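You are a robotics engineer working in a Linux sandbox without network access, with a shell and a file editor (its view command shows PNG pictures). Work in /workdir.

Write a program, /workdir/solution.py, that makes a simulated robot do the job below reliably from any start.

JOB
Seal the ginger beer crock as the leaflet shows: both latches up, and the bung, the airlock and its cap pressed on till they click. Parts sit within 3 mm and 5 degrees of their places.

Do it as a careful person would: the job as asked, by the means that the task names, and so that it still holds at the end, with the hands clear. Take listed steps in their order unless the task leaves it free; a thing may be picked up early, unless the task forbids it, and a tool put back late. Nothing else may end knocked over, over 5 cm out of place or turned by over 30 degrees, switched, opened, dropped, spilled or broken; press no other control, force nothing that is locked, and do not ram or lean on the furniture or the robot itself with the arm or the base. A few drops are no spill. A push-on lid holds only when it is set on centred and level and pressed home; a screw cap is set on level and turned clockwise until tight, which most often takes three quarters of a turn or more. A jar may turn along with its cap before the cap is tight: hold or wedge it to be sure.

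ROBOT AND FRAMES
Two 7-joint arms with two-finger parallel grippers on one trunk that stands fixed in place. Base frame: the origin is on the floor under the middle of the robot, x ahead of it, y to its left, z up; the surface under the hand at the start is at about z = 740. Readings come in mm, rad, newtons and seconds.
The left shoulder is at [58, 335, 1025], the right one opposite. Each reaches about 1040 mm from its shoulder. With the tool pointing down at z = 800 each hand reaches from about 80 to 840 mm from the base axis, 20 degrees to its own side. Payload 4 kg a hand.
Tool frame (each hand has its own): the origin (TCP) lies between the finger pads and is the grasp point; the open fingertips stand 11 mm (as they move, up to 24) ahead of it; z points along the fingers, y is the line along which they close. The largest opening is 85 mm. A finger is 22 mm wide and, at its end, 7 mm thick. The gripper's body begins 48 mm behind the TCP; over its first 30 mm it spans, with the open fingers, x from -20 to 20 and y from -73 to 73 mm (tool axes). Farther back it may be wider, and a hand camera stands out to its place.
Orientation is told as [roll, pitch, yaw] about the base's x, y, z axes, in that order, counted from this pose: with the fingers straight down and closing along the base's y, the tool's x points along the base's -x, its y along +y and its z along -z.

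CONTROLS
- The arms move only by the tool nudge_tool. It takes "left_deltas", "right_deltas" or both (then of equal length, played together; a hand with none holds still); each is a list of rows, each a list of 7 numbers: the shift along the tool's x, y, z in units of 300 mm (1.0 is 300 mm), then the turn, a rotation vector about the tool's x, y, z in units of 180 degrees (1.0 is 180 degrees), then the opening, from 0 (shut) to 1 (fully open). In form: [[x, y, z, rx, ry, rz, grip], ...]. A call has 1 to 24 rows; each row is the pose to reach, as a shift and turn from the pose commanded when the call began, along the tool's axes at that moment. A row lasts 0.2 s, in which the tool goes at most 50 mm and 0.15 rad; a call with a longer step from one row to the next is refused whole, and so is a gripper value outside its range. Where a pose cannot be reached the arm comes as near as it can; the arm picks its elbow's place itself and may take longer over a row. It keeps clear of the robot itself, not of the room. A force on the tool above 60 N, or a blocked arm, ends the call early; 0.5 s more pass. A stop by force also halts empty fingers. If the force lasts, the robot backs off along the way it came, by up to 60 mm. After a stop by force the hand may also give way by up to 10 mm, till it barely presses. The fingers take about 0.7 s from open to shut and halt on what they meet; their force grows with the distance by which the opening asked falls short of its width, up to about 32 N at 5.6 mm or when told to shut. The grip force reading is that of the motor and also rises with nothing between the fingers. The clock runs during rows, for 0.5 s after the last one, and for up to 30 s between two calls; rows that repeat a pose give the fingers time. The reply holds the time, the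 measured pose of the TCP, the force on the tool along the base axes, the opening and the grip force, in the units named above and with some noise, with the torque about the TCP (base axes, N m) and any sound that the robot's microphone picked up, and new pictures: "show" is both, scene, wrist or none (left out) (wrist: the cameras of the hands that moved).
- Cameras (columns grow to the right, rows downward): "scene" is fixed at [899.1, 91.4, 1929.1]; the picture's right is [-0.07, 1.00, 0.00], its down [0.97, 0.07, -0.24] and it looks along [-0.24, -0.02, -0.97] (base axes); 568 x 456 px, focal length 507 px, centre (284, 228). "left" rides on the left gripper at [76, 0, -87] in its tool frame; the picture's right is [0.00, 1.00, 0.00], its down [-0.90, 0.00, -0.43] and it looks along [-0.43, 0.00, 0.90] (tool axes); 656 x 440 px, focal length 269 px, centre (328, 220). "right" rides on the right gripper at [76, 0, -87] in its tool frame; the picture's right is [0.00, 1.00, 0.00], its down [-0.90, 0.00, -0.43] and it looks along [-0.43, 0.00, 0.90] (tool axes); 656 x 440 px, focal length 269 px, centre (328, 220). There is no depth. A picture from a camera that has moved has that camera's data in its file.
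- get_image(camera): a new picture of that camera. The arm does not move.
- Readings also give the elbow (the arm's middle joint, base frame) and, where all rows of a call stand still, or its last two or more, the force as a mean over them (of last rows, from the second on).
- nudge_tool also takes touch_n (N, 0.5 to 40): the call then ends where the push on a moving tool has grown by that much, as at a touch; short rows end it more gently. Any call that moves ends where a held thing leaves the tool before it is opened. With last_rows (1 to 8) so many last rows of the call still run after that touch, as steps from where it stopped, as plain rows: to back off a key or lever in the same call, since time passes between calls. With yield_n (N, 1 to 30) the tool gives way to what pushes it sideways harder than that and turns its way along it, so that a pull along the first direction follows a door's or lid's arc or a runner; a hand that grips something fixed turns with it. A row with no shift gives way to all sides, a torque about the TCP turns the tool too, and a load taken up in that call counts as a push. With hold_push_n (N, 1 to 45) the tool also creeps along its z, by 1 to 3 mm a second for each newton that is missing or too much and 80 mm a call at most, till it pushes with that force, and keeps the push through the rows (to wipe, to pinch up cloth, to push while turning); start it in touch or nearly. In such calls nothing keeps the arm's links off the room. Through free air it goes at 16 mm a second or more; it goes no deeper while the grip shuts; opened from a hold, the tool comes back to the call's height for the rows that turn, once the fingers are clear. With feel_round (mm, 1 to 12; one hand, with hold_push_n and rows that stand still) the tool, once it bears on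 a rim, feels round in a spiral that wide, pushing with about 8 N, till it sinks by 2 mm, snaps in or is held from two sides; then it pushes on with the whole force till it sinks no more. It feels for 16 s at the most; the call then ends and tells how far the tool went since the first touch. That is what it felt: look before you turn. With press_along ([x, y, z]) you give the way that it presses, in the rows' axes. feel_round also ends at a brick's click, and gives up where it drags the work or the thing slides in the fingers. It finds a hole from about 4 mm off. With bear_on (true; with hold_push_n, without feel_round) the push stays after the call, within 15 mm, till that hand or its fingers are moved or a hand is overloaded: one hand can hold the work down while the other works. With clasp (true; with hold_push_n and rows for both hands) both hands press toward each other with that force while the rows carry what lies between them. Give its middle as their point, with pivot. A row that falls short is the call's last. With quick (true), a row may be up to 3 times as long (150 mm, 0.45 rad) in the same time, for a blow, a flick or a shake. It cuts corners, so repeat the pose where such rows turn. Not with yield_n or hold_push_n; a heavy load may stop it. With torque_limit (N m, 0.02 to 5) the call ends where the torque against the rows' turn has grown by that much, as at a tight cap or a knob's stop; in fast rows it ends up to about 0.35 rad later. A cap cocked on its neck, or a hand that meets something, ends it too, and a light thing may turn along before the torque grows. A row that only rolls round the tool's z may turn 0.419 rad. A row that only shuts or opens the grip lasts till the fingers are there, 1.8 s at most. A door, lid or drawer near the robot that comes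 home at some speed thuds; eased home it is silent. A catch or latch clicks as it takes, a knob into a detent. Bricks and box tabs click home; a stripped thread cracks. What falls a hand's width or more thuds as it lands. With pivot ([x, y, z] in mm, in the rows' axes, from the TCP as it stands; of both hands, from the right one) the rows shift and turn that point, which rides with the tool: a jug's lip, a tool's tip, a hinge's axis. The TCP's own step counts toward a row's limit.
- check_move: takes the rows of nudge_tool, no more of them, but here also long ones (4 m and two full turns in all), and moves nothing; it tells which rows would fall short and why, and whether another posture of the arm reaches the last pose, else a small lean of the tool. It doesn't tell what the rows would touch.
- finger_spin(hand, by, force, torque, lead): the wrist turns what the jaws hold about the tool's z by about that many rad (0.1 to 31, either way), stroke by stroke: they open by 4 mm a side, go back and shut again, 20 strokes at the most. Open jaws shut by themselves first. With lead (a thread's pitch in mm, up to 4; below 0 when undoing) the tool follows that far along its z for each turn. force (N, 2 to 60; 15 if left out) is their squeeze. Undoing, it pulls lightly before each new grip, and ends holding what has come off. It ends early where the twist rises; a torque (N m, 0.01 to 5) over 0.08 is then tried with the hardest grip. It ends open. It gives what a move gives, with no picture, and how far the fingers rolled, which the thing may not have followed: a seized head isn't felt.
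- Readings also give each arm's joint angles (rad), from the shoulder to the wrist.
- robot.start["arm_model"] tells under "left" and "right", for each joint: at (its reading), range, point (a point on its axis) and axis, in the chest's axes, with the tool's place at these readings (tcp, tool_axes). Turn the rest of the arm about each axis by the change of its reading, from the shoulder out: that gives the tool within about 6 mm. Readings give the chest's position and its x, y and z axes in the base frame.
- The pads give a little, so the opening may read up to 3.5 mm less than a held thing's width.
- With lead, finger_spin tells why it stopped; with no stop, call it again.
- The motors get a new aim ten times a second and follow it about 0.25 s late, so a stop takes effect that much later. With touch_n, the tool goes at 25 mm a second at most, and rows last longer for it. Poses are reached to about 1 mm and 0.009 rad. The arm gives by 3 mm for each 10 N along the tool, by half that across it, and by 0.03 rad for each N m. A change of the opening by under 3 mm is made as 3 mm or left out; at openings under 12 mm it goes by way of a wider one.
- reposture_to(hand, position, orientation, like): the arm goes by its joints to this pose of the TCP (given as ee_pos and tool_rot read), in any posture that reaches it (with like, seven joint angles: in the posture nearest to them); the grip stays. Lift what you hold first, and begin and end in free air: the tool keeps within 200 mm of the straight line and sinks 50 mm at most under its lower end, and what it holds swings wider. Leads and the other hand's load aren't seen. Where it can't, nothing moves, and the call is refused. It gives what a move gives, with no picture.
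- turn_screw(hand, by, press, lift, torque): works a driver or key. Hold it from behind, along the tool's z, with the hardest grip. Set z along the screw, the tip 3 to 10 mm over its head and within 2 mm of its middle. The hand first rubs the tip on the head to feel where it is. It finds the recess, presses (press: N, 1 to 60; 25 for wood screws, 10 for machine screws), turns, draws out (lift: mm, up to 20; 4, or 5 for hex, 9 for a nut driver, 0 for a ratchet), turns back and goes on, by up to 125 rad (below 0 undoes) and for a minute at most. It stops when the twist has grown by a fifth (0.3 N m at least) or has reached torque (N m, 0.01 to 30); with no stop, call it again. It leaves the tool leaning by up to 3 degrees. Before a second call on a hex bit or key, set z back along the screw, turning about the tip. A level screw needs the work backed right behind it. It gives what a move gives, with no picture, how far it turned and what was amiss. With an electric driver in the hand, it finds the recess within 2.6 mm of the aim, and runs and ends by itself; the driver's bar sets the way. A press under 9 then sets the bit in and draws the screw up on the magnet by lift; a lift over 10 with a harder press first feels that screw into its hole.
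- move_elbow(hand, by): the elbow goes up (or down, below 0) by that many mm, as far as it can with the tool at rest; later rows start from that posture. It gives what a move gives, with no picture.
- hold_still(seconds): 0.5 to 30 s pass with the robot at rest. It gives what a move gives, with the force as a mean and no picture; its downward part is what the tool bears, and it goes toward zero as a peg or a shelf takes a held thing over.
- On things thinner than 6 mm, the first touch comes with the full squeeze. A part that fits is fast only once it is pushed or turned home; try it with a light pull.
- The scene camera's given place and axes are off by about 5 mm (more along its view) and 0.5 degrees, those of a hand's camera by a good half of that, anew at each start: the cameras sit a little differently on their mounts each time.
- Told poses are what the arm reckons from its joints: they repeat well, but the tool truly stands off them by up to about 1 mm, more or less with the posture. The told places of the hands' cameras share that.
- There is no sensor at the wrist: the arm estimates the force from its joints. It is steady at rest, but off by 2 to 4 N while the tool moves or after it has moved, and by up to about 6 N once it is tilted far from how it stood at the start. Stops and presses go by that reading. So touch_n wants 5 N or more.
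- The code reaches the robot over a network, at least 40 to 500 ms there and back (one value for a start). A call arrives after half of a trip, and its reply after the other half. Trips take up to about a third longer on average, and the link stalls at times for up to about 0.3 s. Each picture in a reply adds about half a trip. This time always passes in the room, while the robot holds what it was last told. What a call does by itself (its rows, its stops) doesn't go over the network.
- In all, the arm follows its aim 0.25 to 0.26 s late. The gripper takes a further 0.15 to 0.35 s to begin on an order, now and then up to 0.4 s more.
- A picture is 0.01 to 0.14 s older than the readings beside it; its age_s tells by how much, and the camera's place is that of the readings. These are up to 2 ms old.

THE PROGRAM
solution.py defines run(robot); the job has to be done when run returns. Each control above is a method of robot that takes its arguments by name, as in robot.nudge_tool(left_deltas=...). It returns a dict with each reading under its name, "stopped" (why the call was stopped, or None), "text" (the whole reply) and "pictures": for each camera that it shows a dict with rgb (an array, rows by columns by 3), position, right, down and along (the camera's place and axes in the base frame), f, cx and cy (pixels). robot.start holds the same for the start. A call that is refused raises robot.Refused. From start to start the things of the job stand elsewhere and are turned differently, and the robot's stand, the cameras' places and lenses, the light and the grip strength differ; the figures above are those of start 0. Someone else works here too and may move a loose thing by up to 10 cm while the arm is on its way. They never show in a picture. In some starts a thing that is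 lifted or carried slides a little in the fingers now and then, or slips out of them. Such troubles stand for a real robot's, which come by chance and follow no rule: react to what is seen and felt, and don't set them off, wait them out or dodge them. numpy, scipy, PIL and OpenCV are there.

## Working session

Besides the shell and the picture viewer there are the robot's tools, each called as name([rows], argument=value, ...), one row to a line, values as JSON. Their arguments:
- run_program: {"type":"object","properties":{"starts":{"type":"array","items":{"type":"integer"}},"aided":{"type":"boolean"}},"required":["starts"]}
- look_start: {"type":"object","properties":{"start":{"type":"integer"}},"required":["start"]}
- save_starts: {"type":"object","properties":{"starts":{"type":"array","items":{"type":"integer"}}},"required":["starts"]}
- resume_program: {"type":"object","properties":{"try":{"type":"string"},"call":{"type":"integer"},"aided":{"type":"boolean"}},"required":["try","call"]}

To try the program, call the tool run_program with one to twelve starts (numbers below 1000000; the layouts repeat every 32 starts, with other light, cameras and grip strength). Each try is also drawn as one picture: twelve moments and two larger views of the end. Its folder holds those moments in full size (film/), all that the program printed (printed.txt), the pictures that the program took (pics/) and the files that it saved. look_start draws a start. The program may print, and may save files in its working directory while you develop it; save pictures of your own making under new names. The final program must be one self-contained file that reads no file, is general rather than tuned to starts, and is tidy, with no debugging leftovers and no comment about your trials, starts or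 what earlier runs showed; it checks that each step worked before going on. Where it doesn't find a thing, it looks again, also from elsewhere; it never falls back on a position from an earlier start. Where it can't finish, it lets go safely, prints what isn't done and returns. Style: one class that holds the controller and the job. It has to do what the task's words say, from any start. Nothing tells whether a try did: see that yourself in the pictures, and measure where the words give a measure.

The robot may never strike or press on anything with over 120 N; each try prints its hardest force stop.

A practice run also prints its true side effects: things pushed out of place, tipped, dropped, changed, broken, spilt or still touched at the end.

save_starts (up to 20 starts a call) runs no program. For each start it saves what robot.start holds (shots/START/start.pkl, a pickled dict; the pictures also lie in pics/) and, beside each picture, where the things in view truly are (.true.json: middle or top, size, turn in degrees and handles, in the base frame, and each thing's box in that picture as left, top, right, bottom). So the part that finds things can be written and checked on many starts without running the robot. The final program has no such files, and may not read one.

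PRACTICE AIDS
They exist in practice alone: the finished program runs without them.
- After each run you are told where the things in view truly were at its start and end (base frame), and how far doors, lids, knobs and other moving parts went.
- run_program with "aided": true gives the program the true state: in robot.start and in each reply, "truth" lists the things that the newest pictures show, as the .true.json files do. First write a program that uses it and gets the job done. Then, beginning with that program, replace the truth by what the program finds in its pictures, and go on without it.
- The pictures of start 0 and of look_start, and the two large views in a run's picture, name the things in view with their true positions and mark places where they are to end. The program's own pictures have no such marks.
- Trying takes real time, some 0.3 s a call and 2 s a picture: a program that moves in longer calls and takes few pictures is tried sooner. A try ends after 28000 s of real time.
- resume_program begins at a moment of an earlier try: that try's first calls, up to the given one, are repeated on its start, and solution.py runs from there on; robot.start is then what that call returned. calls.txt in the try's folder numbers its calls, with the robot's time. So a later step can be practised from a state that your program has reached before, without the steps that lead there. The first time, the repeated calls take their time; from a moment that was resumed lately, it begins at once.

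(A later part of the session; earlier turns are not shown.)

```bash
cd /workdir; cat src/d_vis.py src/d_vis2.py | head -c 29000
```

```text
    # ------------------------------------------------------------------ pictures

    def look(self, camera):
        return self.prepare(camera, self.robot.get_image(camera=camera)["pictures"][camera])

    def prepare(self, camera, picture, masked=True):
        """A view: the camera, colours against the table's, edge directions and what the robot hides."""
        axes = Rotation.from_matrix(np.transpose([picture[key] for key in ("right", "down", "along")]))
        smooth = cv2.GaussianBlur(np.asarray(picture["rgb"], np.float32), (0, 0), 0.8) + 10
        logs = np.log(smooth)
        view = Record(camera=camera, told=pose_of(picture["position"] + self.raised[camera], axes.as_rotvec()),
                      picture=picture, smooth=smooth, f=picture["f"],
                      centre=np.array([picture["cx"], picture["cy"]]) - 0.5)
        view.carried = {held.name: self.tool(hand) @ held.pose for hand, held in self.held.items() if held}
        view.free = self.unhidden(view) if masked else np.ones(logs.shape[:2], np.float32)

        across, down = (cv2.Sobel(logs, -1, *order, scale=1 / 8) for order in ((1, 0), (0, 1)))
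        energy = (across ** 2 + down ** 2).sum(-1)
        energy += 5 * np.median(energy) + 0.025 ** 2
        view.edges = np.dstack([(across ** 2 - down ** 2).sum(-1) / energy, 2 * (across * down).sum(-1) / energy])
        view.edges *= view.free[..., None]

        view.colour = logs @ np.float32([[1, 0, 1 / 3], [-1, -1, 1 / 3], [0, 1, 1 / 3]])
        spots = self.project(view, self.table_grid(15.0, TABLE)[8:-8, 8:-8].reshape(-1, 3))
        table = self.sample(view.colour, spots[self.sample(view.free, spots) > 0.9])
        if len(table) < 30:
            table = view.colour[view.free > 0]
        greyness = norm(table[:, :2] - np.median(table[:, :2], 0), axis=1)
        view.colour -= np.median(table[greyness <= np.median(greyness)], 0)
        return view

    def unhidden(self, view):
        """One where the view is clear of the robot, else zero."""
        free = np.ones(view.smooth.shape[:2], np.float32)
        for hand in HANDS:
            if hand == view.camera:
                half, tip = self.width(hand) / 2, fingertip(self.width(hand))
                finger = [(11.5, half, half + 9, tip + 1), (11.5, half, half + 9, tip - 38)]
                links = [(12, half, half + 17, tip - 35), (21, 8 + half / 2, 70, tip - 78),
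                         (19, half, half + 25, tip - 55)]
                palm = [(31, 0, 45, -66), (31, 0, 45, -80), (-30, 0, 45, -62)]
                for piece, side in itertools.product((finger, links, palm), (1, -1)):
                    corners = np.array([(sign * x, side * y, z) for x, *ys, z in piece for y in ys for sign in (1, -1)])
                    spots = self.project(view, apply(self.tool(hand), corners))
                    cv2.fillConvexPoly(free, cv2.convexHull(spots.round().astype(np.int32)), 0)
                balls = self.link_balls(self.frames(self.arms[hand], self.joints(hand)))[:3]
            else:
                frames = self.frames(self.arms[hand], self.joints(hand))
                balls = np.vstack([self.link_balls(frames), self.carry(frames[7], self.hand_balls(self.width(hand)))])
            depths = apply(inv(view.told), balls[:, :3])[:, 2]
            for spot, radius, depth in zip(self.project(view, balls[:, :3]), balls[:, 3], depths):
                if depth > 2 * radius:
                    cv2.circle(free, spot.round().astype(int).tolist(), int(1.25 * view.f * radius / depth), 0, -1)
        free[:2] = free[-2:] = free[:, :2] = free[:, -2:] = 0
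        return cv2.erode(free, np.ones((3, 3)))

    def eye(self, view):
        return view.told @ self.mount.get(view.camera, np.eye(4))

    def project(self, view, points):
        to_camera = inv(self.eye(view))
        local = points @ to_camera[:3, :3].T + to_camera[:3, 3]
        return (view.centre + view.f * local[..., :2] / np.maximum(local[..., 2:], 1.0)).clip(-9000, 9000)

    @staticmethod
    def sample(image, spots):
        """Values of an image at pixel places; zero outside it."""
        count = spots[..., 0].size
        flat = np.resize(spots.astype(np.float32), (count // 1024 + 1, 1024, 2))
        values = cv2.remap(image, flat, None, cv2.INTER_LINEAR).reshape((-1,) + image.shape[2:])
        return values[:count].reshape(spots.shape[:-1] + image.shape[2:])

    @staticmethod
    def table_grid(pitch, height):
        """Points over all of the table that the arms can reach."""
        return np.stack(np.meshgrid(np.arange(200, 1130, pitch), np.arange(-720, 721, pitch), height,
                                    indexing="ij"), -1)[:, :, 0]

    @staticmethod
    def likeness(name, colours):
        mean, spread = np.float32(COLOURS[name])
        return np.exp(-0.25 * (((colours - mean) / spread) ** 2).sum(-1))

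    @staticmethod
    def blocked(points, eye, solids):
        """Which points the solids hide from an eye."""
        hidden = np.zeros(len(points), bool)
        for pose, half, bore in solids:
            start = apply(inv(pose), points)
            ray = apply(inv(pose), eye[None]) - start + 1e-9
            flat = slice(0 if bore is None else -1, None)
            cuts = (np.multiply.outer([[-1], [1]], half[flat] - 0.8) - start[:, flat]) / ray[:, flat]
            enter, leave = hinge(cuts.min(0).max(1)), np.minimum(cuts.max(0).min(1), 1)
            inside = enter < leave
            if bore is not None:
                start, ray = start[:, :2], ray[:, :2]
                nearest = np.clip(-(start * ray).sum(1) / (ray ** 2).sum(1), enter, leave)
                radii = norm(start + np.array([nearest, enter, leave])[..., None] * ray, axis=-1)
                inside &= (radii[0] < half[0] - 0.8) & (radii.max(0) > bore + 0.8 * (bore > 0))
            hidden |= inside
        return hidden

    @staticmethod
    def contour(name, eye):
        """Points on a thing's edges and the steps between them, for an eye in the thing's frame."""
        points, steps, lines = [], [], []
        if name in CIRCLES:
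            close = norm(eye) < 200
            for radius, height, facing in CIRCLES[name] + FINE_CIRCLES.get(name, []) * int(close):
                outward = circle(1.0, 0.0, int(radius) + 16)
                rim = radius * outward + height * UP
                shows = ((eye - rim) * outward).sum(1) * facing * (eye[2] - height) <= 0
                points.append(rim[shows])
                steps.append(np.cross(UP, outward[shows]) * radius * 2 * np.pi / len(rim))
            for radius, _, low, high in STACKS[name]:
                if norm(eye[:2]) > radius:
                    for side in (1, -1):
                        angle = np.arctan2(eye[1], eye[0]) + side * np.arccos(radius / norm(eye[:2]))
                        lines.append([(radius * np.cos(angle), radius * np.sin(angle), z) for z in (low, high)])
        elif name == "fingers":
            lines = np.vstack([FINGER_EDGES, FINGER_EDGES * [1, -1, 1]])
        elif name in LATCHES:
            corners = [(0, -13, 12), (0, -13, 60), (0, 13, 60), (0, 13, 12)]
            lines = zip(corners, corners[1:])
        else:
            corners = np.array([(-1, -1, 0), (1, -1, 0), (1, 1, 0), (-1, 1, 0), (-1, -1, 0)]) / 2
            if name in BOXES:
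                faces = [(corners + UP) * size for size in BOXES[name]]
            else:
                faces = [apply(turn(0, np.pi / 2 - BOARD.lean), (corners + [0, 0.5, 0]) * [BOARD.width, BOARD.length, 0])]
            lines = [line for face in faces for line in zip(face, face[1:])]
        for a, b in lines:
            step = np.subtract(b, a)
            count = int(np.sqrt(norm(step)) * 1.6) + 1
            points.append(a + np.outer(np.arange(count) + 0.5, step / count))
            steps.append(np.tile(step / count, (count, 1)))
        return np.vstack(points), np.vstack(steps)

    def outline(self, name, pose, view):
        """The edges of a thing that a view should show: points, normals and lengths in the picture."""
        eye = self.eye(view)[:3, 3]
        points, steps = self.contour(name, apply(inv(pose), eye[None])[0])
        points, steps = apply(pose, points), steps @ pose[:3, :3].T
        spots = self.project(view, points)
        along = self.project(view, points + steps / 2) - self.project(view, points - steps / 2)
        solids = self.solids(skip=(name, "airlock") if name == "float" else (name,)) + [
            solid for other, carried in view.carried.items() if other != name for solid in self.shape(other, carried)]
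        own = self.blocked(points, eye, self.shape(name, pose) if name in CIRCLES else [])
        shown = ~own & ~self.blocked(points, eye, solids) & (self.sample(view.free, spots) > 0.9)
        return Record(points=points[shown], normals=unit(along[shown]) @ [[0, -1], [1, 0]],
                      lengths=norm(along[shown], axis=1), share=shown.sum() / max((~own).sum(), 1))

    def backing(self, outlines, view, offsets):
        """How well the view's edges bear out some outlines, shifted by each offset: from 0 to 1."""
        points, normals, lengths = (np.concatenate([vars(outline)[key] for outline in outlines])
                                    for key in ("points", "normals", "lengths"))
        x, y = normals.T
        wanted = np.stack([x * x - y * y, 2 * x * y], 1) * lengths[:, None]
        found = self.sample(view.edges, self.project(view, points + offsets[:, None]))
        return np.einsum("opc,pc->o", found, wanted) / (lengths.sum() + 15)

    def match(self, name, poses, view, offsets):
        """The backing of each pose of a thing at each offset, and how much of each pose is in view."""
        outlines = [self.outline(name, pose, view) for pose in poses]
        return (np.array([self.backing([outline], view, offsets) for outline in outlines]),
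                np.array([outline.share for outline in outlines]))

    def trace(self, name, pose, view, reach):
        """Pair a thing's edge points with the sharpest edges within so many pixels of them."""
        outline = self.outline(name, pose, view)
        span = np.arange(-reach - 0.5, reach + 0.51, 0.25)
        spots = self.project(view, outline.points)[:, None] + span[:, None] * outline.normals[:, None]
        profile = self.sample(view.smooth, spots)
        profile /= profile.mean(1, keepdims=True) + 1
        slope = norm(profile[:, 4:] - profile[:, :-4], axis=-1)
        peak = np.zeros(slope.shape, bool)
        peak[:, 1:-1] = (slope[:, 1:-1] >= slope[:, :-2]) & (slope[:, 1:-1] >= slope[:, 2:])
        best = (peak * np.sqrt(slope) * np.exp(-(span[2:-2] / reach) ** 2)).argmax(1)
        rows = np.arange(len(best))
        sharpness = slope[rows, best] * peak[rows, best]
        weights = np.sqrt(np.minimum(outline.lengths / 4, 1)) * sharpness ** 2 / (sharpness ** 2 + 0.05 ** 2)
        return Record(view=view, points=apply(inv(pose), outline.points), spots=spots[rows, best + 2],
                      normals=outline.normals * weights[:, None])

    def misfit(self, traces, pose):
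        """How far, in weighted pixels, the traced edges lie from those of a pose."""
        return np.concatenate([((self.project(trace.view, apply(pose, trace.points)) - trace.spots)
                                * trace.normals).sum(1) for trace in traces])

    def fit(self, poses, view, frame, slack):
        """The move of several things as one that fits them to a view's edges.

        slack: how far they may be expected to shift along and turn about the frame's axes.
        """
        slack = np.array(slack, float)
        free, values = np.flatnonzero(slack), np.zeros(np.count_nonzero(slack))

        def move(values):
            change = np.zeros(6)
            change[free] = values * slack[free]
            return frame @ pose_of(change[:3], change[3:]) @ inv(frame)

        def residuals(values):
            return np.concatenate([values] + [self.misfit([traces[name]], move(values) @ pose)
                                              for name, pose in poses.items()])

        for reach in (3.0, 2.0, 1.5):
            traces = {name: self.trace(name, move(values) @ pose, view, reach) for name, pose in poses.items()}
            values = least_squares(residuals, values, loss="soft_l1", f_scale=0.5, max_nfev=8).x
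        return move(values)

    # ------------------------------------------------------------------ finding things

    @staticmethod
    def flat_offsets(reach, pitch):
        """Shifts along x and y, on a grid."""
        steps = np.arange(-int(reach / pitch), int(reach / pitch) + 1) * pitch
        return np.array([(x, y, 0) for x in steps for y in steps if np.hypot(x, y) <= reach + pitch / 2])

    @staticmethod
    def swivels(name, pose, angles):
        """A pose turned about the upright through the thing's middle."""
        middle = (pose @ [0, 0, SMALL.get(name, 0), 1])[:3]
        return shift(*middle) @ turn(2, np.radians(angles)) @ shift(*-middle) @ pose

    def agree(self, name, poses, views, reach, plane=np.eye(3)):
        """Of several poses, each shifted in a plane by up to reach, the one that the views bear out best."""
        poses = np.array(poses)
        totals, weights, seen = np.zeros((3, len(poses)))
        shifts = np.zeros((len(poses), 3))
        for view in views:
            if max(self.outline(name, pose, view).share for pose in poses[::len(poses) // 3 + 1]) < 0.12:
                continue
            pixel = norm(self.eye(view)[:3, 3] - poses[0, :3, 3]) / view.f
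            offsets = self.flat_offsets(reach + 5 * (view.camera == "scene"), max(1.1 * pixel, reach / 12)) @ plane.T
            scores, shares = self.match(name, poses, view, offsets)
            weight = shares * min(2 / pixel, 2.5) ** 2
            totals += weight * scores.max(1)
            weights += weight
            seen += shares
            shifts += (weight * scores.max(1))[:, None] * offsets[scores.argmax(1)]
        scores = totals / (weights + 0.25) * np.minimum(seen / (0.3 if len(views) == 1 else 0.9), 1)
        best = scores.argmax()
        return Record(score=scores[best], index=best, pose=shift(*shifts[best] / max(totals[best], 1e-6)) @ poses[best])

    def colour_maps(self, name, views, grid):
        """Over a level grid: how much the views look like a thing, like the table, and how many see it."""
        coarse = grid[1::3, 1::3]
        solids = self.solids(skip=(name,) if name in SMALL else set(self.things) - {"leaflet", "crock"} | {name})
        maps = np.zeros((3,) + grid.shape[:2])
        for view in views:
            spots = self.project(view, grid)
            hidden = self.blocked(coarse.reshape(-1, 3), self.eye(view)[:3, 3], solids).reshape(coarse.shape[:2])
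            shown = cv2.erode(cv2.resize(np.float32(~hidden), grid.shape[1::-1]), np.ones((3, 3)))
            shown *= self.sample(view.free, spots)
            colours = self.sample(view.colour, spots)
            alike = self.likeness(name, colours)
            if name == "airlock":
                coded = (colours * shown[..., None] * 150 + 128).clip(0, 255).astype(np.uint8)
                contrast = colours - (cv2.medianBlur(coded, 31) - 128.0) / 150
                alike = np.tanh(hinge(contrast @ [-4, 4, 3])) * np.exp(-(norm(contrast[..., :2], axis=-1) / 0.3) ** 4)
            maps += shown * np.array([alike, self.likeness("table", colours), np.ones(shown.shape)])
        return maps

    @staticmethod
    def table_top(likeness):
        """The inside of the largest patch of the table's colour, with all that stands in it."""
        patches = cv2.morphologyEx(np.uint8(likeness > 0.4), cv2.MORPH_OPEN, np.ones((7, 7)))
        borders = cv2.findContours(patches, cv2.RETR_EXTERNAL, cv2.CHAIN_APPROX_SIMPLE)[0]
        borders = [border for border in borders if cv2.contourArea(border) > 0.05 * patches.sum()]
        if borders:
            cv2.fillConvexPoly(patches, cv2.convexHull(np.vstack(borders)), 1)
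        return cv2.erode(patches, np.ones((11, 11)))

    def blobs(self, name, views, height, region):
        """The places, best first, where the views have a patch of a thing's colour and size at a height."""
        pitch = 4.0
        grid = self.table_grid(pitch, height)
        alike, table, counts = self.colour_maps(name, views, grid)
        x, y = np.mgrid[-30:31, -30:31] * pitch
        outer = BLOCK[1] / 2 if name == "block" else max(tube[0] for tube in STACKS[name])
        inner = {"crock": 70, "ring": 71, "lid": 30}.get(name, -1)
        radii = [np.hypot(x, y)] if name != "block" else [
            np.maximum(np.abs(x * np.cos(yaw) + y * np.sin(yaw)) - (BLOCK[0] - BLOCK[1]) / 2,
                       np.abs(y * np.cos(yaw) - x * np.sin(yaw))) for yaw in round_angles(24)[:12]]
        strength = np.zeros(alike.shape)
        for radius in radii:
            core, halo = (np.float64(mask) / mask.sum() for mask in (
                (radius > inner) & (radius <= outer), (radius > outer + 10) & (radius <= outer + 22)))
            means = [cv2.filter2D(alike, -1, mask) / (cv2.filter2D(counts, -1, mask) + 0.3) for mask in (core, halo)]
            strength = np.maximum(strength, means[0] - means[1])
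        strength *= region(grid) * self.table_top(table / (counts + 0.1))
        places = []
        while len(places) < 5 and strength.max() > 0.05 + 0.3 * (places[0][1] if places else 0):
            peak = grid[np.unravel_index(strength.argmax(), strength.shape)]
            places.append((peak, strength.max()))
            strength[norm(grid - peak, axis=-1) < outer + 25] = 0
        return places

    def supports(self, name):
        """What a thing may rest on: (height, test whether points lie over it)."""
        def anywhere(_):
            return True

        def vacant(grid):
            foot = grid * [1, 1, 0] + (TABLE + 5) * UP
            return np.min(self.distances(foot, self.solids(skip=(name, "rest"))) + [np.full(grid.shape[:2], 99)], 0) > 10

        def over_block(grid):
            return (np.abs(apply(inv(self.things["block"]), grid))[..., :2] < BLOCK[:2] / 2).all(-1)

        def over_lid(grid):
            return norm((grid - self.things["lid"][:3, 3])[..., :2], axis=-1) < 80

        if name in self.seated:
            return [(TABLE + PARTS[name].seat, anywhere)]
        supports = [(TABLE, vacant)]
        if name == "ring":
            supports.append((TABLE + REST[2], anywhere))
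        if name in SMALL and "block" in self.things:
            supports.append((TABLE + BLOCK[2], over_block))
        if name in SMALL and name in self.let_go_at:
            supports.append((self.things["lid"][2, 3] + STACKS["lid"][0][3], over_lid))
        return supports

    def ways_to_rest(self, name):
        """The sets of poses in which a thing may rest on a level face, over the origin."""
        if name == "block":
            return [turn(2, round_angles(36)[:18])]
        ways = [] if name == "airlock" else [np.eye(4)[None]]
        if name == "airlock" or name in SMALL and self.upset:
            lying = shift(z=STACKS[name][-1][0]) @ turn(1, np.pi / 2) @ shift(z=-SMALL[name])
            ways.append(turn(2, round_angles(20)) @ lying)
        if name != "airlock" and name in SMALL and self.upset:
            ways.append(shift(z=[STACKS[name][-1][3]]) @ turn(1, np.pi))
        return ways

    def tint(self, name, pose, views):
        """How well the colour seen on a part's upper face suits it: from 0 to 1."""
        if name not in FACES:
            return 1.0
        points, total, count = apply(pose, circle(*FACES[name], 24)), 0.0, 1e-6
        for view in views:
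            eye, spots = self.eye(view)[:3, 3], self.project(view, points)
            weights = self.sample(view.free, spots) / norm(eye - pose[:3, 3]) ** 2 * 1e6
            weights *= ~self.blocked(points, eye, self.solids(skip=(name, "airlock")))
            total += weights @ self.sample(cv2.dilate(self.likeness(name, view.colour), np.ones((4, 4))), spots)
            count += weights.sum()
        return np.clip((total / count - 0.2) / 0.25, 0, 1)

    def tumbled(self, name, views):
        """The pose, at any height and slant, in which a dropped ring or lid best suits the colours in the views."""
        edge, height = FACES["ring"][0], FACES[name][1] - 2
        radii = [edge] if name == "ring" else [45, edge - 2]
        marks = np.vstack([circle(radius, height, 20) for radius in radii + [edge + 14]])
        signs = np.repeat([1 / len(radii)] * len(radii) + [-0.6], 20)
        maps = [self.likeness(name, view.colour) * view.free for view in views]
        middle = np.append(self.let_go_at[name][:2], TABLE + 65)
        values = np.append(middle, [0, 0]) + self.random.uniform(-1, 1, (30000, 5)) * [220, 220, 70, 1, 1]
        for spread in (10, 8, 6, 4, 3, 2, 1.5, 1):
            poses = shift(*values[:, :3].T) @ turn(0, values[:, 3]) @ turn(1, values[:, 4])
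            points = apply(poses, marks)
            scores = -0.02 * hinge(TABLE - points[:, -40:-20, 2].min(1))
            for view, image in zip(views, maps):
                pixel = norm(self.eye(view)[:3, 3] - middle) / view.f
                blur = np.hypot(spread, 0 if view.camera in self.mount else 3 * pixel) / pixel
                scores += self.sample(cv2.GaussianBlur(image, (0, 0), blur), self.project(view, points)) @ signs / pixel
            best = np.argsort(-scores)[:150 if spread > 5 else 20]
            values = np.repeat(values[best], 50, 0)
            values += self.random.normal(0, spread, values.shape) * [1, 1, 1, 1 / edge, 1 / edge]
        return poses[best[0]]

    def find(self, name, views):
        """Search the views for a thing; gives the pose that fits best and its score."""
        top = {"block": BLOCK[2], "airlock": 17.5, "lid": 10, "crock": 110}.get(name) or STACKS[name][-1][3] - 4
        found = [Record(score=0.0, pose=None)]
        for height, region in self.supports(name):
            for (place, strength), ways in itertools.product(self.blobs(name, views, height + top, region),
                                                             self.ways_to_rest(name)):
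                result = self.agree(name, shift(*place[:2], height) @ ways, views, 40 if name == "block" else 13)
                turns = np.arange(-12, 13, 3) if len(ways) > 1 else [0]
                result = self.agree(name, self.swivels(name, result.pose, turns), views, 8)
                result.score *= min(strength + 0.7, 1)
                found.append(result)
        if name in self.let_go_at:
            seat, guesses = self.seat(name), []
            if name in self.things:
                guesses.append(([self.things[name]], 1.0))
            if name not in SMALL:
                guesses.append(([self.tumbled(name, views)], 0.95))
            if norm((self.let_go_at[name] - seat[:3, 3])[:2]) < 40:
                guesses.append((shift(z=np.arange(0, 9 if name in SMALL else 1, 2)) @ seat, 1.0))
            for poses, trust in guesses:
                found.append(self.agree(name, poses, views, 3))
                found[-1].score *= trust * self.tint(name, found[-1].pose, views)
        if name == "airlock" and "block" in self.things:
            for hole in self.things["block"] @ shift(np.array([-75, 75]), 0, BLOCK[2] - 22):
                if all(norm((pose - hole)[:2, 3]) > 30 for pose in self.things.values()):
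                    found.append(self.agree(name, [hole], views, 6))
        return max(found, key=lambda result: result.score)

    def find_leaflet(self, views):
        """The leaflet is the one large patch of white paper that is full of print."""
        maps = []
        for view in views:
            print_density = cv2.blur(norm(view.edges, axis=-1), (25, 25))
            paper = cv2.blur(self.likeness("leaflet", view.colour) * view.free, (15, 15))
            maps.append(np.float32((np.minimum(paper / 0.5, 1) * np.minimum(print_density / 0.3, 1) - 0.45) * view.free))
        face = np.array([(u, v, 0) for u in np.linspace(-0.43, 0.43, 6) * BOARD.width
                         for v in np.linspace(0.1, 0.9, 5) * BOARD.length])
        tilt = turn(0, np.pi / 2 - BOARD.lean)

        def best(places, yaws):
            scores = np.zeros((len(yaws), len(places)))
            for (i, yaw), (view, image) in itertools.product(enumerate(yaws), zip(views, maps)):
                board = turn(2, yaw) @ tilt
                facing = unit(self.eye(view)[:3, 3] - places - board[:3, 1] * BOARD.length / 2) @ board[:3, 2]
                spots = self.project(view, places[:, None] + apply(board, face))
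                scores[i] += self.sample(image, spots).mean(1) * np.clip(facing * 4, 0, 1)
            i, j = np.unravel_index(scores.argmax(), scores.shape)
            return places[j], yaws[i]

        place, yaw = best(self.table_grid(40.0, TABLE)[:, 4:-4].reshape(-1, 3), round_angles(24))
        place, yaw = best(place + self.flat_offsets(50, 10), yaw + np.radians(np.arange(-15, 16, 3)))
        result = Record(pose=shift(*place) @ turn(2, yaw))
        for turns, reach in ((np.arange(-26, 27, 1.0), 45), (np.arange(-3, 3.1, 0.5), 15)):
            result = self.agree("leaflet", self.swivels("leaflet", result.pose, turns), views, reach)
        return result

    def find_latches(self, views, reach):
        """Turn the crock's pose so that the latches' edges fit the views."""
        angles = {name: self.latches.get(name, LATCH.open) for name in LATCHES}
        crock, self.latches = self.things["crock"], {}
        for turns in (np.arange(0, 360, 4.0), np.arange(-4, 4.1, 0.5)):
            turns = turns[np.argsort(np.abs(np.angle(np.exp(1j * np.radians(turns)))), kind="stable")]
            scores = []
            for pose in self.swivels("crock", crock, turns):
                self.things["crock"] = pose
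                scores.append(sum(self.agree(name, [self.latch_pose(name, angle)], views, reach).score
                                  for name, angle in angles.items()))
            crock = self.swivels("crock", crock, turns[np.argmax(np.round(scores, 6))])
        self.things["crock"], self.latches = crock, angles
        return max(scores) / 2
```

```bash
cd /workdir; cat src/b_kin.py src/c_ctl.py; cat dev/wrap.py; cat ls.sh
```

```text
    # ------------------------------------------------------------------ kinematics

    def read_arm(self, hand):
        model = self.robot.start["arm_model"][hand]
        chest = shift(*self.robot.start["chest position"])
        chest[:3, :3] = np.transpose(self.robot.start["chest axes"])
        links, last = [], np.eye(4)
        for point, axis, angle in zip(model["point"], model["axis"], model["at"]):
            upright = Rotation.align_vectors([axis], [UP])[0].as_rotvec()
            frame = chest @ pose_of(point, upright)
            links.append(inv(last) @ frame @ turn(2, -angle))
            last = frame
        tool = pose_of(model["tcp"], Rotation.from_matrix(np.transpose(model["tool_axes"])).as_rotvec())
        arm = Record(links=links, flange=inv(last) @ chest @ tool, range=np.array(model["range"]))
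        frames = self.frames(arm, np.zeros(7))
        heights = frames[[1, 3, 5, 7], 2, 3]
        arm.shoulder = np.append(frames[0, :2, 3], heights[0])
        arm.lengths = np.diff(heights)
        arm.signs = np.sign(frames[:7, 1, 2] + frames[:7, 2, 2])
        arm.stretched = frames[7, :3, :3]
        arm.side = np.sign(arm.shoulder[1])
        return arm

    @staticmethod
    def frames(arm, angles):
        """The poses of the seven joints and of the tool."""
        poses = [np.eye(4)]
        for i, link in enumerate(arm.links):
            poses.append(poses[-1] @ link @ turn(2, angles[..., i]))
        return np.stack(poses[1:] + [poses[-1] @ arm.flange], -3)

    def postures(self, hand, tools):
        """Rough joint angles for tool poses, for a fan of elbow places and both wrist flips."""
        arm = self.arms[hand]
        upper, lower, tail = arm.lengths
        tools = tools[..., None, :, :]
        reach = tools[..., :3, 3] - tail * tools[..., :3, 2] - arm.shoulder
        span = norm(reach, axis=-1, keepdims=True)
        ahead = reach / span
        above = unit(UP - ahead * ahead[..., 2:])
        swivel = np.radians(np.arange(-60, 61, 12.0))[:, None]
        along = np.clip((upper ** 2 - lower ** 2 + span ** 2) / (2 * span), -upper, upper)
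        elbow = along * ahead + np.sqrt(upper ** 2 - along ** 2) * (
            np.cos(swivel) * above + np.sin(swivel) * np.cross(ahead, above))
        angles, basis = [], np.eye(3)
        for link, way in ((elbow, np.where(elbow[..., 0] < 0, -1, 1)), (reach - elbow, 1)):
            x, y, z = np.einsum("...ji,...j->i...", basis, unit(link))
            angles += [np.arctan2(way * y, way * x), way * np.arccos(z.clip(-1, 1))]
            basis = basis @ (turn(2, angles[-2]) @ turn(1, angles[-1]))[..., :3, :3]
        wrist = basis.swapaxes(-1, -2) @ tools[..., :3, :3] @ arm.stretched.T
        flips = [np.stack(angles + [np.arctan2(flip * wrist[..., 1, 2], flip * wrist[..., 0, 2]),
                                    flip * np.arccos(wrist[..., 2, 2].clip(-1, 1)),
                                    np.arctan2(flip * wrist[..., 2, 1], -flip * wrist[..., 2, 0])], -1)
                 for flip in (1, -1)]
        return np.concatenate(flips, -2) * arm.signs

    def polish(self, hand, angles, tool):
        """The exact joint angles for a tool pose that lie nearest to the given ones."""
        for _ in range(15):
            frames = self.frames(self.arms[hand], angles)
            axes, points = frames[:7, :3, 2], frames[:7, :3, 3]
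            jacobian = np.vstack([np.cross(axes, frames[7, :3, 3] - points).T / 1000, axes.T])
            error = np.append((tool - frames[7])[:3, 3] / 1000, step_of(tool @ inv(frames[7]))[1])
            angles = angles + jacobian.T @ np.linalg.solve(jacobian @ jacobian.T + 1e-4 * np.eye(6), error)
        return angles

    # ------------------------------------------------------------------ the room

    @staticmethod
    def hand_balls(opening):
        """Balls (x, y, z, radius) that cover the gripper and its cameras, in the tool frame."""
        half, tip = opening / 2, fingertip(opening)
        side = [(5.5, half + 3, tip - 5.5, 5.5), (-5.5, half + 3, tip - 5.5, 5.5),
                (0, half + 3, tip - 19, 11), (0, half + 9, tip - 42, 16),
                (0, half / 2 + 31, tip - 66, 21), (0, 36, -78, 26), (60, 25, -165, 28)]
        middle = [(0, 0, -76, 27), (0, 0, -105, 42), (0, 0, -145, 45), (0, 0, -195, 47),
                  (0, 0, -250, 47), (82, 0, -97, 26), (52, 0, -108, 13), (-42, 0, -110, 20)]
        return np.vstack([side, np.multiply(side, [1, -1, 1, 1]), middle])

    @staticmethod
    def part_balls(name):
        """Balls that roughly cover a part, in its own frame."""
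        if name in ("ring", "lid"):
            return np.array([(70 * np.cos(a), 70 * np.sin(a), 5, 10) for a in round_angles(12)])
        return np.array([(0, 0, height, radius) for radius, _, low, high in STACKS[name]
                         for height in (low + 4, high - 4)])

    @staticmethod
    def carry(pose, balls):
        centres = apply(pose, balls[:, :3])
        return np.concatenate([centres, np.broadcast_to(balls[:, 3:], centres.shape[:-1] + (1,))], -1)

    @staticmethod
    def link_balls(frames):
        """Balls that cover an arm from the shoulder to the wrist."""
        blend = np.array([[.5, .5, 0], [.25, .75, 0], [0, 1, 0], [0, .7, .3], [0, .35, .65], [0, 0, 1]])
        centres = blend @ frames[..., 1:6:2, :3, 3]
        radii = np.broadcast_to([54.0, 54, 68, 52, 50, 58], centres.shape[:-1])
        return np.concatenate([centres, radii[..., None]], -1)

    def body(self, hand, angles):
        """Balls that cover an arm, its hand and what that holds."""
        frames = self.frames(self.arms[hand], angles)
        balls, held = self.hand_balls(max(self.opening[hand], self.width(hand))), self.held[hand]
        if held:
            balls = np.vstack([balls, self.carry(held.pose, self.part_balls(held.name))])
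        return np.concatenate([self.link_balls(frames), self.carry(frames[..., 7, :, :], balls)], -2)

    def latch_pose(self, name, angle):
        """The pose of a latch's pivot: y along the hinge and z along the lever."""
        pivot = turn(2, np.pi * LATCHES.index(name)) @ shift(LATCH.radius, 0, LATCH.height)
        return self.things["crock"] @ pivot @ turn(1, angle)

    @staticmethod
    def shape(name, pose):
        """A thing's solids: (pose of the middle, half sizes, bore). A box has no bore."""
        if name in BOXES:
            return [(pose @ shift(z=size[2] / 2), size / 2, None) for size in BOXES[name]]
        if name == "leaflet":
            board = pose @ turn(0, -BOARD.lean) @ shift(0, 40, BOARD.length / 2)
            return [(board, np.array([BOARD.width / 2 + 8, 46, BOARD.length / 2 + 8]), None)]
        if name in LATCHES:
            return [(pose @ shift(-6, 0, 29), np.array([14.0, 14, 33]), None)]
        return [(pose @ shift(z=(low + high) / 2), np.array([radius, (high - low) / 2]), bore)
                for radius, bore, low, high in STACKS[name]]

    def solids(self, skip=()):
        poses = dict(self.things, **{name: self.latch_pose(name, angle) for name, angle in self.latches.items()})
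        return [solid for name, pose in poses.items() if name not in skip for solid in self.shape(name, pose)]

    @staticmethod
    def distances(points, solids):
        """The distances of points from each solid."""
        distances = []
        for pose, half, bore in solids:
            local = np.abs(apply(inv(pose), points))
            if bore is not None:
                local = np.stack([np.hypot(local[..., 0], local[..., 1]), local[..., 2]], -1)
            distances.append(norm(hinge(local - half), axis=-1))
        return distances

    def gaps(self, hand, balls, skip=(), other=None):
        """The least distance from a set of balls to each obstacle.

        The walls aren't seen, so the arms keep to the width that the robot and the things take up.
        """
        centres, radii = balls[..., :3], balls[..., 3]
        spans = [(pose[1, 3], 113 if name in ("rest", "lid") else 60)
                 for name, pose in self.things.items()]
        low = min([self.free_y[0]] + [y - size for y, size in spans])
        high = max([self.free_y[1]] + [y + size for y, size in spans])
        floor = TABLE if self.surveyed else TABLE + BOARD.length * np.cos(BOARD.lean)
        gaps = [centres[..., 2] - floor, centres[..., 1] - low + 20, high + 20 - centres[..., 1],
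                centres[..., 0] + 90] + self.distances(centres, self.solids(skip))
        for arm in self.arms.values():
            gaps.append(norm((centres - arm.shoulder)[..., :2], axis=-1) - 65
                        + hinge(centres[..., 2] - arm.shoulder[2]))
        if other is None:
            other = self.joints(self.other(hand))
        large = self.body(self.other(hand), other)
        large = large[large[:, 3] > 15]
        squared = (centres ** 2).sum(-1)[..., None] - 2 * centres @ large[:, :3].T + (large[:, :3] ** 2).sum(-1)
        gaps.append((np.sqrt(hinge(squared)) - large[:, 3]).min(-1) - 15)
        return np.stack([(gap - radii).min(-1) for gap in gaps], -1)

    # ------------------------------------------------------------------ planning

    def rate(self, hand, tools, opening, skip=()):
        """Rate sequences of tool poses (..., step, 4, 4) that are to be run without a change of posture.

        Gives each one's cost (infinite where it can't be done) and its joint angles at the first step.
        """
        arm, shape = self.arms[hand], tools.shape[:-3]
        tools = tools.reshape((-1,) + tools.shape[-3:])
        other = self.parked.get(self.other(hand))
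        costs, starts = np.full(len(tools), np.inf), np.zeros((len(tools), 7))
        span = norm(tools[..., :3, 3] - arm.lengths[2] * tools[..., :3, 2] - arm.shoulder, axis=-1).max(1)
        spare = arm.lengths[:2].sum() - span
        live = np.flatnonzero(spare > 10)
        gaps = self.gaps(hand, self.carry(tools[live], self.hand_balls(opening)), skip, other).min(1)
        live, gaps = live[gaps.min(1) > 1], gaps[gaps.min(1) > 1]
        crowding = ((hinge(1 - gaps / 22) ** 2).sum(1) * 6 + hinge(1 - spare[live] / 45) ** 2 * 4
                    + hinge(-arm.side * tools[live, 0, 1, 3] - 150) / 30)

        angles = self.postures(hand, tools[live]).swapaxes(1, 2)
        margin = np.minimum(angles - arm.range[:, 0], arm.range[:, 1] - angles).min(2)
        bend = np.abs(angles[..., 5]).min(2)
        smooth = np.abs(np.diff(angles, axis=2, prepend=angles[:, :, :1])).max((2, 3)) < 1.2
        usable = smooth & (margin[..., ::2].min(-1) > 0.4) & (margin.min(-1) > 0.12) & (bend > 0.25)
        frames = self.frames(arm, angles[usable])
        gaps = self.gaps(hand, self.link_balls(frames), skip, other).min(1)
        strain = np.full(usable.shape, np.inf)
        strain[usable] = (np.where(gaps.min(1) > 15, 0, np.inf) + (hinge(1 - gaps / 50) ** 2).sum(1) * 3
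                          + (hinge(0.7 - margin[usable][:, [0, 2, 4, 6]]) ** 2).sum(1) * 6
                          + hinge(0.3 - margin[usable][:, 5]) * 8 + hinge(0.6 - bend[usable]) * 3
                          + np.abs(angles[usable][:, 0, [0, 2]]).sum(1) * 0.3)
        costs[live] = crowding + strain.min(1)
        starts[live] = angles[np.arange(len(live)), strain.argmin(1), 0]
        return costs.reshape(shape), starts.reshape(shape + (7,))

    @staticmethod
    def effort(start, goal):
        change = np.abs(goal - start)
        return 0.5 * change.max(-1) + 0.15 * change.sum(-1)

    def choose(self, hand, tools, extra=0.0, opening=None, skip=()):
        """The best of several sequences of tool poses, or None if none can be done."""
        costs, starts = self.rate(hand, tools, self.opening[hand] if opening is None else opening, skip)
        costs = costs + extra + self.effort(self.joints(hand), starts)
        best = np.unravel_index(costs.argmin(), costs.shape)
        if np.isfinite(costs[best]):
            return Record(hand=hand, cost=costs[best], index=best, tools=tools[best], angles=starts[best])
        return None

    def route(self, hand, goal):
        """Postures that lead to the goal by straight joint moves, clear of everything."""
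        arm, start = self.arms[hand], self.joints(hand)
        ends = self.gaps(hand, self.body(hand, np.array([start, goal])))

        def clear(angles):
            distances = [np.abs(angles - end).max(-1)[:, None] for end in (start, goal)]
            need = np.minimum(np.minimum(*(gap - 3 + 40 * hinge(far - 0.1)
                                           for gap, far in zip(ends, distances))), 25)
            return (self.gaps(hand, self.body(hand, angles)) > need).all(-1)

        def passable(a, b):
            return clear(np.linspace(a, b, int(np.abs(b - a).max() / 0.03) + 2)).all()

        if passable(start, goal):
            return [goal]
        for spread in (0.15, 0.3, 0.5, 0.8):
            nodes = start + self.random.uniform(-0.1, 1.1, (500, 1)) * (goal - start)
            nodes = nodes + self.random.normal(0, spread, nodes.shape)
            nodes = nodes.clip(arm.range[:, 0] + 0.3, arm.range[:, 1] - 0.3)
            nodes = np.vstack([start, goal, nodes[clear(nodes)][:70]])
            lengths = self.effort(nodes[:, None], nodes[None]) + 0.25
            checked = set()
            for _ in range(250):
                total, before = dijkstra(lengths, indices=1, return_predecessors=True)
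                if not np.isfinite(total[0]):
                    break
                path = [0]
                while path[-1] != 1:
                    path.append(before[path[-1]])
                for a, b in set(zip(path, path[1:])) - checked:
                    if not passable(nodes[a], nodes[b]):
                        lengths[a, b] = lengths[b, a] = 0
                        break
                    checked.add((a, b))
                else:
                    return list(nodes[path[1:]])
        raise InterruptedError(f"no clear way for the {hand} arm")

    # ------------------------------------------------------------------ moving

    @staticmethod
    def other(hand):
        return HANDS[hand == "left"]

    def joints(self, hand):
        return np.array(self.state[hand + "_joint angles"], float)

    def width(self, hand):
        return self.state[hand + "_gripper_width"]

    def tool(self, hand):
        rotation = Rotation.from_euler("xyz", self.state[hand + "_tool_rot"])
        return pose_of(self.state[hand + "_ee_pos"] + self.raised[hand], rotation.as_rotvec()) @ DOWN

    def note(self, reply):
        """Take in a reply; gives why the call was stopped, if it was."""
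        self.state = reply
        self.heard += " ".join(line for line in reply["text"].splitlines() if "heard" in line)
        return reply["stopped"]

    def glide(self, hand, *tools, pace=40.0, **options):
        """Move the tool along straight lines, by at most pace mm a row."""
        path = [self.aim[hand]]
        for tool in tools:
            origin = path[-1]
            offset, rotation = step_of(inv(origin) @ tool)
            rows = int(max(norm(offset) / pace, norm(rotation) / 0.14)) + 1
            path += [origin @ pose_of(offset * i / rows, rotation * i / rows) for i in range(1, rows + 1)]
        for first in range(1, len(path), 24):
            stopped = self.play(hand, path[first:first + 24], **options)
            if stopped:
                return stopped
        return None

    def play(self, hand, tools, **options):
        """One call of the arm, with a row for each tool pose; gives why it was stopped, if it was."""
        steps = [step_of(inv(self.aim[hand]) @ tool) for tool in tools]
        rows = [[*(offset / 300).tolist(), *(rotation / np.pi).tolist(), self.opening[hand] / FULL_OPEN]
                for offset, rotation in steps]
        stopped = self.note(self.robot.nudge_tool(**{hand + "_deltas": rows}, **options))
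        self.aim[hand] = self.tool(hand) if stopped or "hold_push_n" in options else tools[-1]
        return stopped

    def stay(self, hand, rows, **options):
        return self.play(hand, [self.aim[hand]] * rows, **options)

    def set_opening(self, hand, opening):
        self.opening[hand] = float(min(opening, FULL_OPEN))
        self.stay(hand, 2)

    def swing(self, hand, goal, tool=None):
        """One straight move of the joints, in halves where it is long or the tool's way is curved."""
        start = self.joints(hand)
        tools = self.frames(self.arms[hand], np.linspace(start, goal, 9))[:, 7]
        way, change = tools[:, :3, 3], np.abs(goal - start).max()
        direct = (norm(way - np.linspace(way[0], way[-1], 9), axis=1).max() < 110
                  and way[:, 2].min() > way[[0, -1], 2].min() - 25 and change < 1.6)
        if direct:
            tool = tools[-1] if tool is None else tool
            with warnings.catch_warnings():
                warnings.simplefilter("ignore")
                angles = Rotation.from_matrix((tool @ DOWN)[:3, :3]).as_euler("xyz")
            try:
                stopped = self.note(self.robot.reposture_to(
                    hand=hand, position=(tool[:3, 3] - self.raised[hand]).tolist(), orientation=angles.tolist(),
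                    like=goal.tolist()))
                self.aim[hand] = self.tool(hand) if stopped else tool
            except self.robot.Refused as refusal:
                stopped = str(refusal) if change < 0.25 else None
                direct = False
            if stopped:
                raise InterruptedError(stopped)
        if not direct:
            self.swing(hand, (start + goal) / 2)
            self.swing(hand, goal, tool)

    def travel(self, plan):
        """Bring a hand to the first pose of a plan."""
        if not plan:
            raise InterruptedError("the arms have no room to move")
        hand = plan.hand
        self.park(self.other(hand))
        *corners, goal = self.route(hand, self.polish(hand, plan.angles, plan.tools[0]))
        for corner in corners:
            self.swing(hand, corner)
        self.swing(hand, goal, plan.tools[0])

    def park(self, hand):
        if hand in self.parked and np.abs(self.joints(hand) - self.parked[hand]).max() > 0.1:
            for corner in self.route(hand, self.parked[hand]):
                self.swing(hand, corner)

    def lookout(self, hand, heading, lean):
        """A plan that holds the hand high up in front of its shoulder, leaning toward a heading."""
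        arm = self.arms[hand]
        wrists = shift(np.array([340, 370, 400]), arm.side * 280, 1420)
        tools = wrists @ turn(2, heading) @ turn(1, -lean) @ shift(z=-arm.lengths[2]) @ turn(2, np.pi) @ DOWN
        return self.choose(hand, tools[:, None], np.array([0, 2, 4]))



# ---------------------------------------------------------------- development wrapper
import pickle as _pickle, time as _time, traceback as _tb
_NAMES={'stoneware crock':'crock','sealing ring':'ring','crock lid':'lid','rubber bung':'bung','airlock':'airlock','airlock float':'float','airlock cap':'cap','wooden parts block':'block'}
class _Proxy:
    def __init__(s,robot):
        s._r=robot; s.start=robot.start; s.Refused=robot.Refused; s.T={}; s.n=0; s.log=open('log.txt','w'); s._note(robot.start); s.t=0; s.last=None
    def _note(s,rep):
        t=rep.get('truth')
        if t:
            for x in (t['things'] if isinstance(t,dict) else t): s.T[_NAMES.get(x['name'],x['name'])]=x
    def say(s,*a): print(f'[{s.n} t{s.t:.0f}]',*a,file=s.log,flush=True)
    def __getattr__(s,k):
        f=getattr(s._r,k)
        def g(**kw):
            rep=f(**kw); s.n+=1; s._note(rep); s.t=rep.get('t',s.t); s.last=rep
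            if k!='get_image':
                h='left' if ('left_deltas' in kw or kw.get('hand')=='left') else 'right'
                o={a:b for a,b in kw.items() if a in('touch_n','hold_push_n','feel_round')}
                hd=[l for l in rep['text'].splitlines() if 'heard' in l]
                F=np.round(rep[h+'_force']).astype(int).tolist()
                if o or hd or rep['stopped'] or np.abs(F).max()>9: s.say('  ',k[:5],h[0],o or '',np.round(rep[h+'_ee_pos'],1).tolist(),'F',F,'w',rep[h+'_gripper_width'],hd or '',(rep['stopped'] or '')[:90])
            return rep
        return g
def _f(a,d=1): return ' '.join(f'{x:.{d}f}' for x in np.ravel(a))
class _Dev(CrockSealer):
    def __init__(s,robot):
        super().__init__(robot); s.shots=[]; s.say=robot.say
    def snap(s): return _pickle.loads(_pickle.dumps({k:v for k,v in vars(s).items() if k in('opening','aim','held','mount','raised','things','seated','let_go_at','upset','latches','surveyed','parked','free_y','heard')}))
    def prepare(s,camera,picture,masked=True):
        v=super().prepare(camera,picture,masked); v.id=len(s.shots)
        if not masked: return v
        s.shots.append(dict(tag='',n=s.robot.n,cam=camera,pic=picture,rep={k:x for k,x in s.state.items() if k not in('pictures','arm_model','truth')},T=dict(s.robot.T),snap=s.snap())); return v
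    def err(s,name,pose):
        t=s.robot.T.get(name)
        if not t or name not in STACKS: return ''
        e=(pose@[0,0,STACKS[name][-1][3]/2,1])[:3]-t['centre']
        return f"err {_f(e)} tilt {np.degrees(np.arccos(np.clip(pose[2,2],-1,1))):.1f}/{t['tilt']}"
    def agree(s,*a,**k):
        r=super().agree(*a,**k); s.sc=getattr(s,'sc',[])[-3:]+[r.score]; return r
    def match(s,*a):
        r=super().match(*a); s.lm=r[0].max(); return r
    def take_in(s,name,views):
        r=super().take_in(name,views); s.say('take_in',name,f'{r:.2f}',_f(s.things[name][:3,3],0) if name in s.things else None,s.err(name,s.things[name]) if name in s.things else ''); return r
    def locate(s,names,view,*a,**k):
        r=0
        try: r=super().locate(names,view,*a,**k); return r
        finally: s.say(f'#{view.id} locate',' '.join(names),f'{r:.2f}',_f(s.pose(names[0])[:3,3]),s.err(names[0],s.pose(names[0])) or s.err('lid',s.things['lid']))
    def check_hold(s,hand,view):
        old=s.held[hand].pose
        try: return super().check_hold(hand,view)
        finally:
            h=s.held[hand]; t=s.robot.T.get(h.name); s.shots[view.id]['tag']='hold'
            tr=_f((inv(s.tool(hand))@np.append(t['centre'],1))[:3]) if t else ''
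            s.say(f'#{view.id} hold',h.name,_f(getattr(s,'lm',0),2),'d',_f((h.pose-old)[:3,3]),'w',s.width(hand),s.err(h.name,s.tool(hand)@h.pose),'true',tr)
    def calibrate(s,hand):
        try: return super().calibrate(hand)
        finally: s.say('calibrate',hand,_f(step_of(s.mount.get(hand,np.eye(4)))[0]),_f(np.degrees(step_of(s.mount.get(hand,np.eye(4)))[1]),2),'dz',_f(s.raised[hand][2]),s.err('crock',s.things['crock']))
    def confirm(s,name,hand,*a):
        try: return super().confirm(name,hand,*a)
        finally: s.say(f'#{len(s.shots)-1} confirm',name,_f(s.sc[-1:]+[getattr(s,'lt',0)],2),s.err(name,s.things[name]) if name in s.things else '')
    def latch_angle(s,name,view):
        r=super().latch_angle(name,view); s.say(f'#{view.id} latch',name,f'{np.degrees(r):.0f} {s.sc[-1]:.2f}',[(k,v['now']) for k,v in s.robot.T.items() if 'latch' in k]); return r
    def tint(s,*a):
        r=super().tint(*a); s.lt=r; return r
    def place(s,hand):
        name=s.held[hand].name; s.dropped=getattr(s,'dropped',set())
        s.todrop=name in _CFG.get('drop',()) and name not in s.dropped; s.dropped.add(name)
        try: return super().place(hand)
        finally: s.todrop=False
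    def travel(s,plan):
        if getattr(s,'todrop',False) and s.held[plan.hand]:
            s.todrop=False; h=plan.hand; s.park(s.other(h)); name=s.held[h].name
            R=[s.joints(h)]+s.route(h,s.polish(h,plan.angles,plan.tools[0]))
            f=np.random.default_rng(int(abs(s.aim[h][0,3])*10)+_CFG.get('seed',0)).uniform(*_CFG.get('f',(0,1)))*(len(R)-1)
            for c in R[1:int(f)+1]: s.swing(h,c)
            k=min(int(f),len(R)-2); s.swing(h,R[k]+(R[k+1]-R[k])*(f-k))
            w=s.opening[h]; s.say('DROP',name,f'{f/(len(R)-1):.2f}',_f((s.tool(h)@s.held[h].pose)[:3,3],0))
            s.set_opening(h,min(s.width(h)+25,85)); s.set_opening(h,w); s.look('scene'); t=s.robot.T[name]; s.say('   lands',t['centre'],t['tilt'])
            raise InterruptedError('let fall for practice')
        return super().travel(plan)
    def pick(s,name,plan):
        s.say('pick',name,plan.hand,f'cost {plan.cost:.1f} lean {np.degrees(np.arccos(-plan.grip[2,2])):.0f} open {plan.opening}'); return super().pick(name,plan)
    def recover(s,*a,**k):
        s.say('recover',''.join(_tb.format_exc().splitlines()[-1:])); return super().recover(*a,**k)
    def do(s,step):
        s.say('=====',step,f'cpu {_time.process_time():.0f}'); return super().do(step)
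def run(robot):
    p=_Proxy(robot)
    if _CFG.get('resume'):
        d,i=_CFG['resume']; d='/workdir/runs/'+d; p.start={**_pickle.load(open(d+'/start.pkl','rb')),**{k:v for k,v in robot.start.items() if k!='arm_model'}}
    s=_Dev(p)
    if _CFG.get('resume'):
        x=_pickle.load(open(d+'/shots.pkl','rb'))[i]; vars(s).update(x['snap']); p.T={**x['T'],**p.T}; s.aim={h:s.tool(h) for h in HANDS}
        s.let_go_at.update({n:np.array(p.T[n]['centre'])+30 for n in x['snap'].get('fallen',())})
        [s.let_go_at.pop(n,None) for n in s.seated]
        global STEPS
        STEPS=STEPS[STEPS.index(_CFG['step']):]
        if _CFG.get("recover"):
            try: s.recover(STEPS[0],True)
            except InterruptedError as e: s.say("EXC",e)
    try: exec(_CFG['do'],dict(globals(),s=s,p=p)) if 'do' in _CFG else s.run()
    except Exception: s.say(_tb.format_exc()); print("CRASH",_tb.format_exc().splitlines()[-1])
    finally:
        s.say('END cpu',_time.process_time())
        for x in s.shots: x['pic']=dict(x['pic'],rgb=cv2.imencode('.png',np.asarray(x['pic']['rgb']))[1])
        _pickle.dump(s.shots,open('shots.pkl','wb')); _pickle.dump({k:v for k,v in robot.start.items() if k not in('pictures','truth')},open('start.pkl','wb'))
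# short log
sh /workdir/lg.sh $1 | grep -E "=====|pick |confirm|recover|DROP|lands|EXC|END|Trace|Error|heard" | grep -v -E "snap|click" | cut -c1-125
```

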